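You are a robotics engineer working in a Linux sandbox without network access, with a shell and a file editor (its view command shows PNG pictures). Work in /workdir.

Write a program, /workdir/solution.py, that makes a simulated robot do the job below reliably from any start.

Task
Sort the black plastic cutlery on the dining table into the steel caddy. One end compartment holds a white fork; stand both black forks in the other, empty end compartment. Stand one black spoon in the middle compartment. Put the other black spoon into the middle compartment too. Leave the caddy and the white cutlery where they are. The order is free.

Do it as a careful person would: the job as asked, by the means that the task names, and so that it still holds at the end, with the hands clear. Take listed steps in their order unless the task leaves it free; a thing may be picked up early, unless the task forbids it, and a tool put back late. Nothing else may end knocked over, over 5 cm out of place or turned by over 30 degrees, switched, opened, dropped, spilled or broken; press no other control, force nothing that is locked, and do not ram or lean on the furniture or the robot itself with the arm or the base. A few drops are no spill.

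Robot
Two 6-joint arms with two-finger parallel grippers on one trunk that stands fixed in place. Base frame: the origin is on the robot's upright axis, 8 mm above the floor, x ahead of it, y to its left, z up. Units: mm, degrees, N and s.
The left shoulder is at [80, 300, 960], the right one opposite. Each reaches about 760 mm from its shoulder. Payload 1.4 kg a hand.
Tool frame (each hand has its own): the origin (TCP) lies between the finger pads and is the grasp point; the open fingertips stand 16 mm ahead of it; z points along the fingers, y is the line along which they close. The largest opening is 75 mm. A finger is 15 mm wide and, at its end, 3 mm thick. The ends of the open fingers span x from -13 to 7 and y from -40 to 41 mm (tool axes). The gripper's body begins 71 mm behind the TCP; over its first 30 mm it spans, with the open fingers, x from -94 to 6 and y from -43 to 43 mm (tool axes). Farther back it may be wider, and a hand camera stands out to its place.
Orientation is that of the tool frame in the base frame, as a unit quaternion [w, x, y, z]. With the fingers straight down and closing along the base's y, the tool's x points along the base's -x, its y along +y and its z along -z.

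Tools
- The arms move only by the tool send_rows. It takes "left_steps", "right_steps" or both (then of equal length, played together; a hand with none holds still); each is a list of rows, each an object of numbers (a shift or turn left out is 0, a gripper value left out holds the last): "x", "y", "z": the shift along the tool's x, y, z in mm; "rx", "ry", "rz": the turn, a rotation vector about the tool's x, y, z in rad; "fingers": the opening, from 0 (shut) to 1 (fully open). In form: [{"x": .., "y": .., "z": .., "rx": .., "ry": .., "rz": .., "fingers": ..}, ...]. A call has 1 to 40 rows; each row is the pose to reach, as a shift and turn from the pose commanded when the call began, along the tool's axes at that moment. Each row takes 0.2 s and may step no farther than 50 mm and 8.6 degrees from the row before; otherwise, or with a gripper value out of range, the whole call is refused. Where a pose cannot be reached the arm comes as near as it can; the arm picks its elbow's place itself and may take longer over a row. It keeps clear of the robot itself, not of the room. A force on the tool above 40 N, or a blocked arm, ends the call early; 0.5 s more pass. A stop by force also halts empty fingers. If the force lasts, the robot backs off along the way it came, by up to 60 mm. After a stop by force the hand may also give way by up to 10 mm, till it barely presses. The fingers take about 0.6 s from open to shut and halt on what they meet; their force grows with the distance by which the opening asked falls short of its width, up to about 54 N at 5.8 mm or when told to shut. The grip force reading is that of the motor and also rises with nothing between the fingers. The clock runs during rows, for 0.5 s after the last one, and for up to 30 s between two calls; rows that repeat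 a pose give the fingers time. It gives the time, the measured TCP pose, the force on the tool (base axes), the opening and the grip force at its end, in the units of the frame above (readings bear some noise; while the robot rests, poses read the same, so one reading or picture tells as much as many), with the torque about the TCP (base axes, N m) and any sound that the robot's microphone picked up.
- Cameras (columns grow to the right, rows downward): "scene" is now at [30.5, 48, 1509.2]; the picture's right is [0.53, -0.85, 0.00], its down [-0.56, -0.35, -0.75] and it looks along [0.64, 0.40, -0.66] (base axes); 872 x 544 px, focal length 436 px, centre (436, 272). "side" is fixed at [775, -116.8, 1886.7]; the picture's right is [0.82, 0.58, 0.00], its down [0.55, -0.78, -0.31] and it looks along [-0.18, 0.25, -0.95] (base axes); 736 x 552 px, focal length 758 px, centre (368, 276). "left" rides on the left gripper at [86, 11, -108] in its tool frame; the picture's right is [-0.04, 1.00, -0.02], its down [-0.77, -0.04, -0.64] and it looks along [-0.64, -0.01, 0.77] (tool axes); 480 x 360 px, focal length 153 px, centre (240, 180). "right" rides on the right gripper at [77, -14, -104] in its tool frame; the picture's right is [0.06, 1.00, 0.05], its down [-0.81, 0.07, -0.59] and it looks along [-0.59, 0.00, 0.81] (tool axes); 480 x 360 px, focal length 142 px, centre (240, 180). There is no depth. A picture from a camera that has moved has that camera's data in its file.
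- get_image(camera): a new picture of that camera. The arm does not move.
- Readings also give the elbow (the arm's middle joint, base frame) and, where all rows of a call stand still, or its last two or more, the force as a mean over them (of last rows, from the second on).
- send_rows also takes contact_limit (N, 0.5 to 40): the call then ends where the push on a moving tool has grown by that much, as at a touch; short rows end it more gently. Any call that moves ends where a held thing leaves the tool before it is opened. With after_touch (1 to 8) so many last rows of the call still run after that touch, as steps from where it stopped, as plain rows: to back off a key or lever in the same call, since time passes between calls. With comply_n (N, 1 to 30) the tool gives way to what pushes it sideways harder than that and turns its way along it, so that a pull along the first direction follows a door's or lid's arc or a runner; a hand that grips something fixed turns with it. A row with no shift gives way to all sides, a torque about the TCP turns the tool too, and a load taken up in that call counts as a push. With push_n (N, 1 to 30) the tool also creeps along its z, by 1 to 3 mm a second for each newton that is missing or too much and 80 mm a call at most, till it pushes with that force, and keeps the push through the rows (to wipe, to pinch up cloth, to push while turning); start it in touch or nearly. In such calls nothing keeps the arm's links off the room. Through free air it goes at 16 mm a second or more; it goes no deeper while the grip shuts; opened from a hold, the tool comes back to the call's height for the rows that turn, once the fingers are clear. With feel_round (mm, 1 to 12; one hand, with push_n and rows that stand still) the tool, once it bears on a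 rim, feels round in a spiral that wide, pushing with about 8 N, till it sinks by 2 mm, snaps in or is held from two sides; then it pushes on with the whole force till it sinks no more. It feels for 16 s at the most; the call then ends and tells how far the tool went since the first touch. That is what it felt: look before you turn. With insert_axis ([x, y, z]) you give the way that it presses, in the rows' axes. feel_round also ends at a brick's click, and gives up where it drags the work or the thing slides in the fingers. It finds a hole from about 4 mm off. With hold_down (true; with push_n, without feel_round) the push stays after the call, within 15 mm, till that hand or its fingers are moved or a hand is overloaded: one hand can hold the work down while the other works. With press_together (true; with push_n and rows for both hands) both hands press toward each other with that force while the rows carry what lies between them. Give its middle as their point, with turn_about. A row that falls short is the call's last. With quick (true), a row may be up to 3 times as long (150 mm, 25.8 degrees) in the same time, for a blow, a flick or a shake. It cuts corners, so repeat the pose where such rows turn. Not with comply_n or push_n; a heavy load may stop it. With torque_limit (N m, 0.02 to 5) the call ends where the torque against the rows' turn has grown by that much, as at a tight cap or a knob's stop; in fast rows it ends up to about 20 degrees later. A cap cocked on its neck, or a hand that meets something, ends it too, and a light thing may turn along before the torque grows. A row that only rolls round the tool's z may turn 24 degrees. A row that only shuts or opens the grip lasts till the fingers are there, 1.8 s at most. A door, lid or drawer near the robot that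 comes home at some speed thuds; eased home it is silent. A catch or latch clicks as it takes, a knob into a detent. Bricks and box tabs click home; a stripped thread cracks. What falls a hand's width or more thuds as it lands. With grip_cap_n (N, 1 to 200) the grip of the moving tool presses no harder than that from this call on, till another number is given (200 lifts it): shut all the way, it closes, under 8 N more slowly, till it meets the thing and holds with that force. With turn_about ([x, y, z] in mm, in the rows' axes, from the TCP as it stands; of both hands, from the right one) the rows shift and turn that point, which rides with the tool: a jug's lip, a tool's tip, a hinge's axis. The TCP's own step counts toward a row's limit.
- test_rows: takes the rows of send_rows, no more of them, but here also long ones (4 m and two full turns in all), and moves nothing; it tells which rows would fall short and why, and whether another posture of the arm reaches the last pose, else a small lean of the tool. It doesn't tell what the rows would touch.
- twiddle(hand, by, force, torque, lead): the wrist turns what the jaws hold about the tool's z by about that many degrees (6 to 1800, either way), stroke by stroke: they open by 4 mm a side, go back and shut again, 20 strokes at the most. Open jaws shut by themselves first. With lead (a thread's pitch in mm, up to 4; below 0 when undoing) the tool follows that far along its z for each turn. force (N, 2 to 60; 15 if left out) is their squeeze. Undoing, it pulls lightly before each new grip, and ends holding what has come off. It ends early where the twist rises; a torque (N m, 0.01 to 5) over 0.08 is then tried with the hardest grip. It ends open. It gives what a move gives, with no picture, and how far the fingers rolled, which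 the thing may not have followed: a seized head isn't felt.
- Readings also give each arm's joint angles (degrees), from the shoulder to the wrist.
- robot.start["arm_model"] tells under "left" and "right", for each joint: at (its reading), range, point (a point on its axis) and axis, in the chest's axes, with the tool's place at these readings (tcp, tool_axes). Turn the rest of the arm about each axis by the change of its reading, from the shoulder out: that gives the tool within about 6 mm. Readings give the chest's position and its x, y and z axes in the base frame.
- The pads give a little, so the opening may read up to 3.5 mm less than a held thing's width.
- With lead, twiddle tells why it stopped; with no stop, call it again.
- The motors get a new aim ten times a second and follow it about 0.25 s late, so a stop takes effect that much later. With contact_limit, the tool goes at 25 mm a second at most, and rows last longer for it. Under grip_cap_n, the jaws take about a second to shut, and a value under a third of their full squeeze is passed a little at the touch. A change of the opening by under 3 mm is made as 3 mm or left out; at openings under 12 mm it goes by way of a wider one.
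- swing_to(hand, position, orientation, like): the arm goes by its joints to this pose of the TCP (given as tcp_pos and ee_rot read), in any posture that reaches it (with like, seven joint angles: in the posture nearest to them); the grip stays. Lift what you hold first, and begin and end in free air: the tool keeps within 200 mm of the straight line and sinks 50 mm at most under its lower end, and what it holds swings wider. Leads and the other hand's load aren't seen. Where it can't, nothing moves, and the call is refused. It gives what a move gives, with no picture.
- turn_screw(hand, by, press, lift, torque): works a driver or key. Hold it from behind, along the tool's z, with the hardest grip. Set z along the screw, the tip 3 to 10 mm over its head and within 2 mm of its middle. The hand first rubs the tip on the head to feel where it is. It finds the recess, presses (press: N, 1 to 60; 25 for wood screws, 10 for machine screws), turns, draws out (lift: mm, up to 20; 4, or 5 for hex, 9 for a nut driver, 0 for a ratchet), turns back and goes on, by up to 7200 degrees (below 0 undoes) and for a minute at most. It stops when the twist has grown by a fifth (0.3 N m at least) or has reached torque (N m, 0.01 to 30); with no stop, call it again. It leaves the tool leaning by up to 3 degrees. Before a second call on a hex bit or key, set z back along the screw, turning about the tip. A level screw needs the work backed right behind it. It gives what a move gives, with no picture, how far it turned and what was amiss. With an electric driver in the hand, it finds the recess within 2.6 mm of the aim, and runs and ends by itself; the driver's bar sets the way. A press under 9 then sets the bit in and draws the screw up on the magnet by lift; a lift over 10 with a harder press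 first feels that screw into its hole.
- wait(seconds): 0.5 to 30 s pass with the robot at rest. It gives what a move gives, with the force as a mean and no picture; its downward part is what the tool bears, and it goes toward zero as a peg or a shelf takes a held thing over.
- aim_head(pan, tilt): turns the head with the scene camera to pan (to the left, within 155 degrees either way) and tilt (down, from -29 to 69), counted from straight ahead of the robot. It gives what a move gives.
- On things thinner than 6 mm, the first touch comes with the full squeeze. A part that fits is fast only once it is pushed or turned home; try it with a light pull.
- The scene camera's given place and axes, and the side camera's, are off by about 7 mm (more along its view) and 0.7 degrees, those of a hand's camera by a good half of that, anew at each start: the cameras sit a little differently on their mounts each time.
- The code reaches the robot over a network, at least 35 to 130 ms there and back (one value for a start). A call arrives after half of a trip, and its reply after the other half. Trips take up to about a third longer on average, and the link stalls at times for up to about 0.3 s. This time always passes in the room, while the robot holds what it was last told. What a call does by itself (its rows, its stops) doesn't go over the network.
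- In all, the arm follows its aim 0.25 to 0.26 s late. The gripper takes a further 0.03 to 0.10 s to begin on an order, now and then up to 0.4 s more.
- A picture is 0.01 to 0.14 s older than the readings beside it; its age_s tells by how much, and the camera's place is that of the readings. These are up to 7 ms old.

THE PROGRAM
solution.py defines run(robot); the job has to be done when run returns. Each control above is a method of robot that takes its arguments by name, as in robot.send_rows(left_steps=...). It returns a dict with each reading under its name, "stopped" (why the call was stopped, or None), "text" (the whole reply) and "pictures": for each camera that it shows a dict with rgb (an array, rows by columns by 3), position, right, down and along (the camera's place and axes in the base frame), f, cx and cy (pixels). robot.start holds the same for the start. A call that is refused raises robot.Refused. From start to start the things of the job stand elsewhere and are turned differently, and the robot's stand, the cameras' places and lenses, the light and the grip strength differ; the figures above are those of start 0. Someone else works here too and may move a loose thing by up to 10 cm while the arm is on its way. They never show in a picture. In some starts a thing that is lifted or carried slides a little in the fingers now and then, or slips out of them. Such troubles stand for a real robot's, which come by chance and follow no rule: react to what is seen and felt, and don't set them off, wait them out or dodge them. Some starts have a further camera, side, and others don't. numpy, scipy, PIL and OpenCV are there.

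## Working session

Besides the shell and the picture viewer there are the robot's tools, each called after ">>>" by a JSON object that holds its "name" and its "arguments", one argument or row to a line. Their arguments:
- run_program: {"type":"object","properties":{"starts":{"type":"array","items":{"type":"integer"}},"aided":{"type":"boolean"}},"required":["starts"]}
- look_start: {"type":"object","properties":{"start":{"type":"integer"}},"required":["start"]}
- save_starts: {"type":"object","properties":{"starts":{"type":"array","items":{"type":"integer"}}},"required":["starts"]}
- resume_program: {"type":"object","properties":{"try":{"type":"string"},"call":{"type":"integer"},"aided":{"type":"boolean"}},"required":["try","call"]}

Start 0 reads:
time_s: 0.0
left_tcp_pos: [396.5, 302.3, 884.9]
left_ee_rot: [0.0, 0.001, 1.0, 0.002]
left_ft_force: [-0.1, -0.3, 0.6]
left_ft_torque: [-0.04, 0.01, 0.0]
left_width: 75.0
left_grip_force: 0.0
left_joint angles: [-0.2, 26.6, 0.0, 93.4, 60.0, 90.2, -0.3]
left_elbow: [197.8, 301.0, 1196.1]
right_tcp_pos: [398.4, -300.0, 884.1]
right_ee_rot: [0.003, 0.0, 1.0, 0.004]
right_ft_force: [-0.8, 0.1, -0.3]
right_ft_torque: [0.0, -0.03, 0.03]
right_width: 75.0
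right_grip_force: 0.1
right_joint angles: [-0.2, 26.8, 0.0, 93.3, 59.6, 89.6, -0.2]
right_elbow: [198.9, -300.1, 1195.9]
chest position: [-0.0, 0.1, 959.9]
chest axes: [[1.0, 0.0, 0.0], [0.0, 1.0, 0.0], [0.0, 0.0, 1.0]]
head pan, tilt: [32.1, 41.2]
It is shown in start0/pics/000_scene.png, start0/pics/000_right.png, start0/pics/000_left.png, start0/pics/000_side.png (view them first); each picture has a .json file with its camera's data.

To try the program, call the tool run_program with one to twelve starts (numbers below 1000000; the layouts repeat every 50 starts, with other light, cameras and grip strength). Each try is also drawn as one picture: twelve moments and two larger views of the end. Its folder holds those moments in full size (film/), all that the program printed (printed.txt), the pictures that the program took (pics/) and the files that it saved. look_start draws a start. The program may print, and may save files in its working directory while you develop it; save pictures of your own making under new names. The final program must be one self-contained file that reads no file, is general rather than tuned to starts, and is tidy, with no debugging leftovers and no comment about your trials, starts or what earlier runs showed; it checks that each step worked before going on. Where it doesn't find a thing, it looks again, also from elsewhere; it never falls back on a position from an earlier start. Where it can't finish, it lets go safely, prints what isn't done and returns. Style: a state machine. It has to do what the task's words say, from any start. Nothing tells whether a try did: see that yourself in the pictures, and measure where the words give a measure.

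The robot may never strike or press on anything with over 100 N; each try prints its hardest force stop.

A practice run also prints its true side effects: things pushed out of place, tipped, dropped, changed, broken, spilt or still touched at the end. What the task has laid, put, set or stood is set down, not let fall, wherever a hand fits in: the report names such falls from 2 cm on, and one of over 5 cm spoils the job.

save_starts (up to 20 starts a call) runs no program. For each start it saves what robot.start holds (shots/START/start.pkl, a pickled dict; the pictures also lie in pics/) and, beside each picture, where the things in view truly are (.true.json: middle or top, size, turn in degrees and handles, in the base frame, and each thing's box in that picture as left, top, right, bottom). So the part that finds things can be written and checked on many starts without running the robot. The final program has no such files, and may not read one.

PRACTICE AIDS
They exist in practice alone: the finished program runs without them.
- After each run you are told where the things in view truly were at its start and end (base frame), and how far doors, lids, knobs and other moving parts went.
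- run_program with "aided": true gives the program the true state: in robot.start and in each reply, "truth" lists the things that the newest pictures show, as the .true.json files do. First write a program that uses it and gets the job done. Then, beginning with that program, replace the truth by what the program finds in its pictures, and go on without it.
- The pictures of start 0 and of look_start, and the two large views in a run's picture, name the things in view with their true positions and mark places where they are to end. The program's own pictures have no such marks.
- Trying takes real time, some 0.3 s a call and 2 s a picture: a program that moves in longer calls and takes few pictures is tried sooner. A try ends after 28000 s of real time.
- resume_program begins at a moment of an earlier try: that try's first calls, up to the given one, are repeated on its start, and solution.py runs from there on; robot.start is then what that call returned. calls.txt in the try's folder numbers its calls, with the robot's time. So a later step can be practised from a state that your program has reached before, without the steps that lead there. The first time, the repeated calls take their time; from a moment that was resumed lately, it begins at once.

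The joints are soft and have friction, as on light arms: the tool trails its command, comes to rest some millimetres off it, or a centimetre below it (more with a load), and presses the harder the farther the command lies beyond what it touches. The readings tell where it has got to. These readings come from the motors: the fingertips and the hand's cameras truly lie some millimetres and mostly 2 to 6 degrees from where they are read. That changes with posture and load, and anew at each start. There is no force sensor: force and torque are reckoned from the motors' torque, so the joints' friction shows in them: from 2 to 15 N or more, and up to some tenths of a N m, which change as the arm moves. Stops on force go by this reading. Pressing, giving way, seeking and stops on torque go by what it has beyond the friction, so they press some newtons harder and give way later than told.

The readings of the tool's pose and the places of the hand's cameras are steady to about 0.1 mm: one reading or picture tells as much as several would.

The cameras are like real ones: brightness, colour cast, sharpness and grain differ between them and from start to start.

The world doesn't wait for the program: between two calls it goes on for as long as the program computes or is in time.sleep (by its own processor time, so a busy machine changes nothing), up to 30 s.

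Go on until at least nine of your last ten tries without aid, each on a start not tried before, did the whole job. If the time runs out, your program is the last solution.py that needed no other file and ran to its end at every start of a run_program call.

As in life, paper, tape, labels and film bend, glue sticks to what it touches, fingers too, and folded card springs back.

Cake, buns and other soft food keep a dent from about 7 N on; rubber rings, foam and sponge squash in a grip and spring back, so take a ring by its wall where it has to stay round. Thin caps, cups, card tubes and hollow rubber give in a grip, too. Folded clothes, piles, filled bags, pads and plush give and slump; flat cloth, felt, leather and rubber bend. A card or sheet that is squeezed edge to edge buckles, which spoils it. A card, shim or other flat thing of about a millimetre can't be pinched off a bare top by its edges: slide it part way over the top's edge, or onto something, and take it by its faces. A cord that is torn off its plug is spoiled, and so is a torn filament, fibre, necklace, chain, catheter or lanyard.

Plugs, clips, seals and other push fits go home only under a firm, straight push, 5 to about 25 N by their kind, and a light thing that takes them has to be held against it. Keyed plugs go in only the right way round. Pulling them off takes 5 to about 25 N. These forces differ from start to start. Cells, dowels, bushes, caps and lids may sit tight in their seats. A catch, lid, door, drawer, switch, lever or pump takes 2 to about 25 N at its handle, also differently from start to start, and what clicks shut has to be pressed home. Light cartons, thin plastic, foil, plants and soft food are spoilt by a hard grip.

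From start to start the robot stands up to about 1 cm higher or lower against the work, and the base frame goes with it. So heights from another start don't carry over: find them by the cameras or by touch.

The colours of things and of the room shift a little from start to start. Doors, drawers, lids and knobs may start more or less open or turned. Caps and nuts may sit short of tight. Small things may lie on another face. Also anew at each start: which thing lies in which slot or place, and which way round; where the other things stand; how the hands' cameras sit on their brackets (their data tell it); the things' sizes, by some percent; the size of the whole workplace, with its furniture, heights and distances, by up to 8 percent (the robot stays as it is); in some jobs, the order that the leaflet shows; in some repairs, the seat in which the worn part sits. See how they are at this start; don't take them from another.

```bash
cd /workdir; ls -laR . | head -50; cat start0/pics/*.json; nproc; free -g; python3 -c "import cv2, scipy, numpy; print(cv2.__version__, scipy.__version__, numpy.__version__)"; pip list 2>/dev/null
```

```text
.:
total 16
drwxr-xr-x  4 agent agent 4096 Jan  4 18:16 .
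drwxr-xr-x 22 root  root  4096 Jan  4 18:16 ..
drwxr-xr-x  2 agent agent 4096 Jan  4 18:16 pics
drwxr-xr-x  3 agent agent 4096 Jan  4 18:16 start0

./pics:
total 8
drwxr-xr-x 2 agent agent 4096 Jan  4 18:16 .
drwxr-xr-x 4 agent agent 4096 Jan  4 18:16 ..

./start0:
total 12
drwxr-xr-x 3 agent agent 4096 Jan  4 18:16 .
drwxr-xr-x 4 agent agent 4096 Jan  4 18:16 ..
drwxr-xr-x 2 agent agent 4096 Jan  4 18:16 pics

./start0/pics:
total 1604
drwxr-xr-x 2 agent agent   4096 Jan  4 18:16 .
drwxr-xr-x 3 agent agent   4096 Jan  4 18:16 ..
-rw-r--r-- 1 agent agent    196 Jan  1  1970 000_left.json
-rw-r--r-- 1 agent agent 240773 Jan  1  1970 000_left.png
-rw-r--r-- 1 agent agent    195 Jan  1  1970 000_right.json
-rw-r--r-- 1 agent agent 241573 Jan  1  1970 000_right.png
-rw-r--r-- 1 agent agent    194 Jan  1  1970 000_scene.json
-rw-r--r-- 1 agent agent 576532 Jan  1  1970 000_scene.png
-rw-r--r-- 1 agent agent    194 Jan  1  1970 000_side.json
-rw-r--r-- 1 agent agent 556502 Jan  1  1970 000_side.png
{"position": [310.7, 312.8, 993.5], "right": [0.0379, 0.9989, 0.0264], "down": [0.7656, -0.0461, 0.6418], "along": [0.6422, -0.0041, -0.7664], "f": 152.6, "cx": 240.0, "cy": 180.0, "age_s": 0.028}{"position": [320.0, -314.3, 986.5], "right": [-0.0571, 0.9976, -0.0394], "down": [0.8017, 0.0693, 0.5937], "along": [0.595, 0.0023, -0.8038], "f": 141.9, "cx": 240.0, "cy": 180.0, "age_s": 0.04}{"position": [30.5, 48.0, 1509.2], "right": [0.5312, -0.8472, 0.0], "down": [-0.5578, -0.3497, -0.7527], "along": [0.6377, 0.3998, -0.6584], "f": 436.2, "cx": 436.0, "cy": 272.0, "age_s": 0.033}{"position": [775.0, -116.8, 1886.7], "right": [0.8168, 0.577, 0.0], "down": [0.5485, -0.7765, -0.3103], "along": [-0.179, 0.2534, -0.9507], "f": 758.3, "cx": 368.0, "cy": 276.0, "age_s": 0.032}2
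               total        used        free      shared  buff/cache   available
Mem:               3           0           3           0           0           3
Swap:              0           0           0
4.12.0 1.16.1 2.3.5
```

View /workdir/start0/pics/000_scene.png

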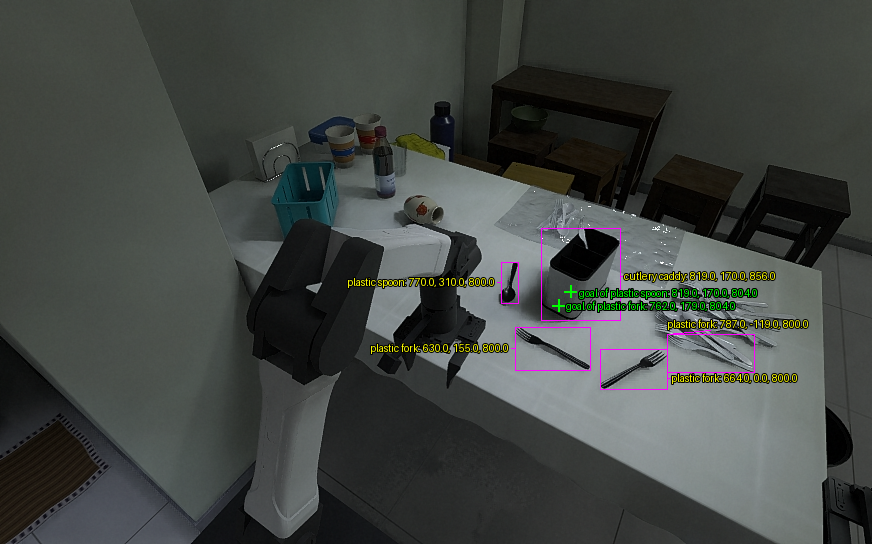

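View /workdir/start0/pics/000_right.png

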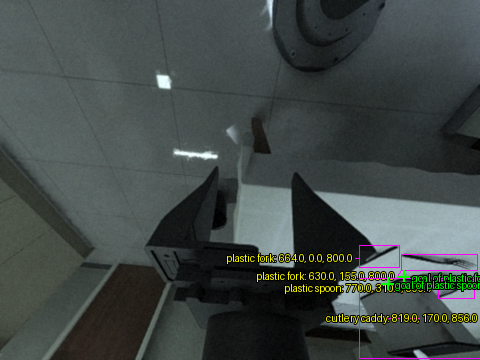

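View /workdir/start0/pics/000_left.png

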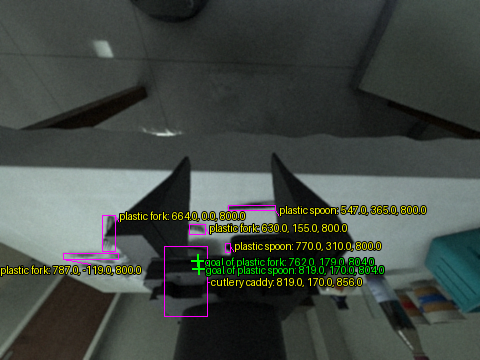

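View /workdir/start0/pics/000_side.png

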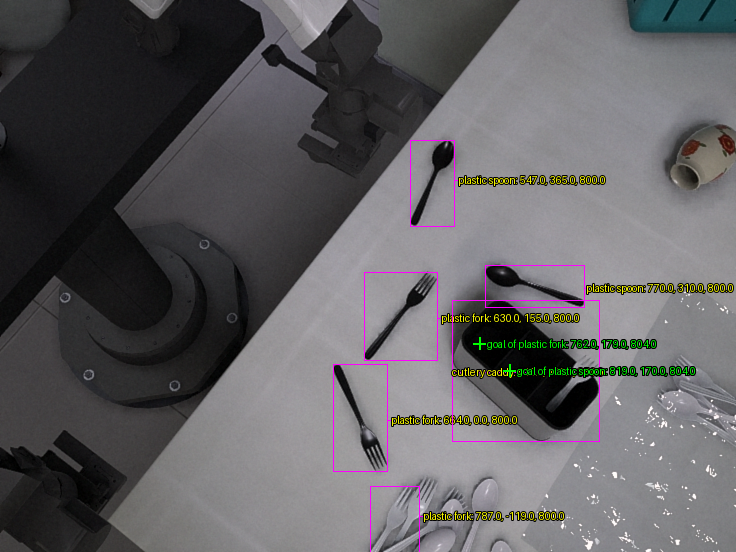

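>>> {"name": "save_starts", "arguments": {
  "starts": [0,1,2,3,4,5,6,7,8,9,10,11,12,13,14,15,16,17,18,19]
}}

```text
shots/0: start.pkl, pics/000_scene.true.json, pics/000_right.true.json, pics/000_left.true.json, pics/000_side.true.json
shots/1: start.pkl, pics/000_scene.true.json, pics/000_right.true.json, pics/000_left.true.json, pics/000_side.true.json
shots/2: start.pkl, pics/000_scene.true.json, pics/000_right.true.json, pics/000_left.true.json, pics/000_side.true.json
shots/3: start.pkl, pics/000_scene.true.json, pics/000_right.true.json, pics/000_left.true.json, pics/000_side.true.json
shots/4: start.pkl, pics/000_scene.true.json, pics/000_right.true.json, pics/000_left.true.json, pics/000_side.true.json
shots/5: start.pkl, pics/000_scene.true.json, pics/000_right.true.json, pics/000_left.true.json, pics/000_side.true.json
shots/6: start.pkl, pics/000_scene.true.json, pics/000_right.true.json, pics/000_left.true.json, pics/000_side.true.json
shots/7: start.pkl, pics/000_scene.true.json, pics/000_right.true.json, pics/000_left.true.json, pics/000_side.true.json
shots/8: start.pkl, pics/000_scene.true.json, pics/000_right.true.json, pics/000_left.true.json, pics/000_side.true.json
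shots/9: start.pkl, pics/000_scene.true.json, pics/000_right.true.json, pics/000_left.true.json, pics/000_side.true.json
shots/10: start.pkl, pics/000_scene.true.json, pics/000_right.true.json, pics/000_left.true.json, pics/000_side.true.json
shots/11: start.pkl, pics/000_scene.true.json, pics/000_right.true.json, pics/000_left.true.json, pics/000_side.true.json
shots/12: start.pkl, pics/000_scene.true.json, pics/000_right.true.json, pics/000_left.true.json, pics/000_side.true.json
shots/13: start.pkl, pics/000_scene.true.json, pics/000_right.true.json, pics/000_left.true.json, pics/000_side.true.json
shots/14: start.pkl, pics/000_scene.true.json, pics/000_right.true.json, pics/000_left.true.json, pics/000_side.true.json
shots/15: start.pkl, pics/000_scene.true.json, pics/000_right.true.json, pics/000_left.true.json, pics/000_side.true.json
shots/16: start.pkl, pics/000_scene.true.json, pics/000_right.true.json, pics/000_left.true.json, pics/000_side.true.json
shots/17: start.pkl, pics/000_scene.true.json, pics/000_right.true.json, pics/000_left.true.json, pics/000_side.true.json
shots/18: start.pkl, pics/000_scene.true.json, pics/000_right.true.json, pics/000_left.true.json, pics/000_side.true.json
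shots/19: start.pkl, pics/000_scene.true.json, pics/000_right.true.json, pics/000_left.true.json, pics/000_side.true.json
```

```bash
cd /workdir; ls shots/0 shots/0/pics; cat shots/0/pics/000_scene.true.json; echo; cat shots/0/pics/000_side.true.json; python3 -c "
import pickle,pprint
d=pickle.load(open('shots/0/start.pkl','rb'))
for k,v in d.items():
    if k=='pictures':
        for c,p in v.items(): print(c,{a:(b if a!='rgb' else b.shape) for a,b in p.items()})
    else: print(k,repr(v))
"
```

```text
shots/0:
pics
start.pkl

shots/0/pics:
000_left.json
000_left.png
000_left.true.json
000_right.json
000_right.png
000_right.true.json
000_scene.json
000_scene.png
000_scene.true.json
000_side.json
000_side.png
000_side.true.json
{"time_s": 0.0, "things": [{"name": "plastic fork", "centre": [664.0, 0.0, 800.0], "size": [161.0, 24.0, 12.0], "yaw": -31.0, "tilt": 0, "foot_top_z": [794.0, 806.0], "box": [600, 349, 667, 389]}, {"name": "left caddy compartment", "top": [762.0, 179.0, 804.0], "size": [53.0, 78.0], "yaw": -9.0}, {"name": "plastic fork", "centre": [630.0, 155.0, 800.0], "size": [161.0, 24.0, 12.0], "yaw": 87.0, "tilt": 0, "foot_top_z": [794.0, 806.0], "box": [515, 327, 590, 370]}, {"name": "plastic spoon", "centre": [770.0, 310.0, 800.0], "size": [153.0, 34.0, 12.0], "yaw": -164.0, "tilt": 0, "foot_top_z": [794.0, 807.0], "box": [501, 262, 518, 303]}, {"name": "middle caddy compartment", "top": [819.0, 170.0, 804.0], "size": [53.0, 78.0], "yaw": -9.0}, {"name": "plastic spoon", "centre": [547.0, 365.0, 800.0], "size": [153.0, 34.0, 12.0], "yaw": 102.0, "tilt": 0, "foot_top_z": [794.0, 807.0]}, {"name": "plastic fork", "centre": [787.0, -119.0, 800.0], "size": [161.0, 24.0, 12.0], "yaw": 91.0, "tilt": 0, "foot_top_z": [794.0, 806.0], "box": [667, 334, 754, 372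]}, {"name": "cutlery caddy", "centre": [819.0, 170.0, 856.0], "size": [180.0, 88.0, 122.0], "yaw": -9.0, "tilt": 0, "foot_top_z": [795.0, 917.0], "box": [541, 228, 620, 320]}]}
{"time_s": 0.0, "things": [{"name": "plastic fork", "centre": [664.0, 0.0, 800.0], "size": [161.0, 24.0, 12.0], "yaw": -31.0, "tilt": 0, "foot_top_z": [794.0, 806.0], "box": [333, 364, 387, 471]}, {"name": "left caddy compartment", "top": [762.0, 179.0, 804.0], "size": [53.0, 78.0], "yaw": -9.0}, {"name": "plastic fork", "centre": [630.0, 155.0, 800.0], "size": [161.0, 24.0, 12.0], "yaw": 87.0, "tilt": 0, "foot_top_z": [794.0, 806.0], "box": [364, 272, 437, 360]}, {"name": "plastic spoon", "centre": [770.0, 310.0, 800.0], "size": [153.0, 34.0, 12.0], "yaw": -164.0, "tilt": 0, "foot_top_z": [794.0, 807.0], "box": [485, 265, 584, 307]}, {"name": "middle caddy compartment", "top": [819.0, 170.0, 804.0], "size": [53.0, 78.0], "yaw": -9.0}, {"name": "plastic spoon", "centre": [547.0, 365.0, 800.0], "size": [153.0, 34.0, 12.0], "yaw": 102.0, "tilt": 0, "foot_top_z": [794.0, 807.0], "box": [410, 140, 454, 226]}, {"name": "plastic fork", "centre": [787.0, -119.0, 800.0], "size": [161.0, 24.0, 12.0], "yaw": 91.0, "tilt": 0, "foot_top_z": [794.0, 806.0], "box": [370, 486, 419, 552]}, {"name": "cutlery caddy", "centre": [819.0, 170.0, 856.0], "size": [180.0, 88.0, 122.0], "yaw": -9.0, "tilt": 0, "foot_top_z": [795.0, 917.0], "box": [452, 300, 599, 441]}]}stopped None
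text 'time_s: 0.0\nleft_tcp_pos: [396.5, 302.3, 884.9]\nleft_ee_rot: [0.0, 0.001, 1.0, 0.002]\nleft_ft_force: [-0.1, -0.3, 0.6]\nleft_ft_torque: [-0.04, 0.01, 0.0]\nleft_width: 75.0\nleft_grip_force: 0.0\nleft_joint angles: [-0.2, 26.6, 0.0, 93.4, 60.0, 90.2, -0.3]\nleft_elbow: [197.8, 301.0, 1196.1]\nright_tcp_pos: [398.4, -300.0, 884.1]\nright_ee_rot: [0.003, 0.0, 1.0, 0.004]\nright_ft_force: [-0.8, 0.1, -0.3]\nright_ft_torque: [0.0, -0.03, 0.03]\nright_width: 75.0\nright_grip_force: 0.1\nright_joint angles: [-0.2, 26.8, 0.0, 93.3, 59.6, 89.6, -0.2]\nright_elbow: [198.9, -300.1, 1195.9]\nchest position: [-0.0, 0.1, 959.9]\nchest axes: [[1.0, 0.0, 0.0], [0.0, 1.0, 0.0], [0.0, 0.0, 1.0]]\nhead pan, tilt: [32.1, 41.2]'
time_s 0.0
left_tcp_pos [396.5, 302.3, 884.9]
left_ee_rot [0.0, 0.001, 1.0, 0.002]
left_ft_force [-0.1, -0.3, 0.6]
left_ft_torque [-0.04, 0.01, 0.0]
left_width 75.0
left_grip_force 0.0
left_joint angles [-0.2, 26.6, 0.0, 93.4, 60.0, 90.2, -0.3]
left_elbow [197.8, 301.0, 1196.1]
right_tcp_pos [398.4, -300.0, 884.1]
right_ee_rot [0.003, 0.0, 1.0, 0.004]
right_ft_force [-0.8, 0.1, -0.3]
right_ft_torque [0.0, -0.03, 0.03]
right_width 75.0
right_grip_force 0.1
right_joint angles [-0.2, 26.8, 0.0, 93.3, 59.6, 89.6, -0.2]
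right_elbow [198.9, -300.1, 1195.9]
chest position [-0.0, 0.1, 959.9]
chest axes [[1.0, 0.0, 0.0], [0.0, 1.0, 0.0], [0.0, 0.0, 1.0]]
head pan, tilt [32.1, 41.2]
scene {'position': array([  30.5,   48. , 1509.2]), 'right': array([ 0.5312, -0.8472,  0.    ]), 'down': array([-0.5578, -0.3497, -0.7527]), 'along': array([ 0.6377,  0.3998, -0.6584]), 'f': 436.2, 'cx': 436.0, 'cy': 272.0, 'age_s': 0.033, 'rgb': (544, 872, 3)}
right {'position': array([ 320. , -314.3,  986.5]), 'right': array([-0.0571,  0.9976, -0.0394]), 'down': array([0.8017, 0.0693, 0.5937]), 'along': array([ 0.595 ,  0.0023, -0.8038]), 'f': 141.9, 'cx': 240.0, 'cy': 180.0, 'age_s': 0.04, 'rgb': (360, 480, 3)}
left {'position': array([310.7, 312.8, 993.5]), 'right': array([0.0379, 0.9989, 0.0264]), 'down': array([ 0.7656, -0.0461,  0.6418]), 'along': array([ 0.6422, -0.0041, -0.7664]), 'f': 152.6, 'cx': 240.0, 'cy': 180.0, 'age_s': 0.028, 'rgb': (360, 480, 3)}
side {'position': array([ 775. , -116.8, 1886.7]), 'right': array([0.8168, 0.577 , 0.    ]), 'down': array([ 0.5485, -0.7765, -0.3103]), 'along': array([-0.179 ,  0.2534, -0.9507]), 'f': 758.3, 'cx': 368.0, 'cy': 276.0, 'age_s': 0.032, 'rgb': (552, 736, 3)}
arm_model {'left': {'at': [-0.23, 26.65, 0.0, 93.37, 59.98, 90.22, -0.29], 'range': [[-148.0, 173.0], [-88.0, 118.0], [0.0, 0.0], [2.0, 175.0], [-88.0, 88.0], [2.0, 178.0], [-118.0, 118.0]], 'point': [[60.0, 300.0, -40.9], [80.0, 300.1, 0.0], [80.0, 300.1, 0.0], [198.4, 300.5, 236.0], [440.6, 301.5, 165.4], [480.1, 301.7, 91.4], [440.6, 301.6, 56.1]], 'axis': [[0.0, 0.0, -1.0], [-0.004, 1.0, 0.0], [0.0, 0.0, 0.0], [-0.004, 1.0, 0.0], [-0.004, 1.0, 0.0], [1.0, 0.004, 0.0001], [-0.0001, -0.0038, 1.0]], 'slides': [False, False, False, False, False, False, False], 'tcp': [396.6, 302.2, -74.9], 'tool_axes':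 [[-1.0, 0.0012, -0.0001], [0.0012, 1.0, 0.0038], [0.0001, 0.0038, -1.0]]}, 'right': {'at': [-0.18, 26.81, 0.0, 93.31, 59.56, 89.57, -0.22], 'range': [[-148.0, 173.0], [-88.0, 118.0], [0.0, 0.0], [2.0, 175.0], [-88.0, 88.0], [2.0, 178.0], [-118.0, 118.0]], 'point': [[60.0, -300.0, -40.9], [80.0, -300.0, 0.0], [80.0, -300.0, 0.0], [199.1, -300.4, 235.6], [441.1, -301.2, 164.6], [481.0, -301.4, 90.8], [441.7, -301.0, 55.3]], 'axis': [[0.0, 0.0, 1.0], [0.0032, 1.0, 0.0], [0.0, 0.0, 0.0], [0.0032, 1.0, 0.0], [0.0032, 1.0, 0.0], [-1.0, 0.0032, -0.0056], [0.0056, 0.0074, -1.0]], 'slides': [False, False, False, False, False, False, False], 'tcp': [398.4, -300.0, -75.9], 'tool_axes': [[-1.0, -0.0007, -0.0056], [-0.0007, 1.0, 0.0074], [0.0056, 0.0074, -1.0]]}}
```

>>> {"name": "save_starts", "arguments": {
  "starts": [20,21,22,23,24,25,26,27,28,29]
}}

```text
shots/20: start.pkl, pics/000_scene.true.json, pics/000_right.true.json, pics/000_left.true.json, pics/000_side.true.json
shots/21: start.pkl, pics/000_scene.true.json, pics/000_right.true.json, pics/000_left.true.json, pics/000_side.true.json
shots/22: start.pkl, pics/000_scene.true.json, pics/000_right.true.json, pics/000_left.true.json, pics/000_side.true.json
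shots/23: start.pkl, pics/000_scene.true.json, pics/000_right.true.json, pics/000_left.true.json, pics/000_side.true.json
shots/24: start.pkl, pics/000_scene.true.json, pics/000_right.true.json, pics/000_left.true.json, pics/000_side.true.json
shots/25: start.pkl, pics/000_scene.true.json, pics/000_right.true.json, pics/000_left.true.json, pics/000_side.true.json
shots/26: start.pkl, pics/000_scene.true.json, pics/000_right.true.json, pics/000_left.true.json, pics/000_side.true.json
shots/27: start.pkl, pics/000_scene.true.json, pics/000_right.true.json, pics/000_left.true.json, pics/000_side.true.json
shots/28: start.pkl, pics/000_scene.true.json, pics/000_right.true.json, pics/000_left.true.json, pics/000_side.true.json
shots/29: start.pkl, pics/000_scene.true.json, pics/000_right.true.json, pics/000_left.true.json, pics/000_side.true.json
```

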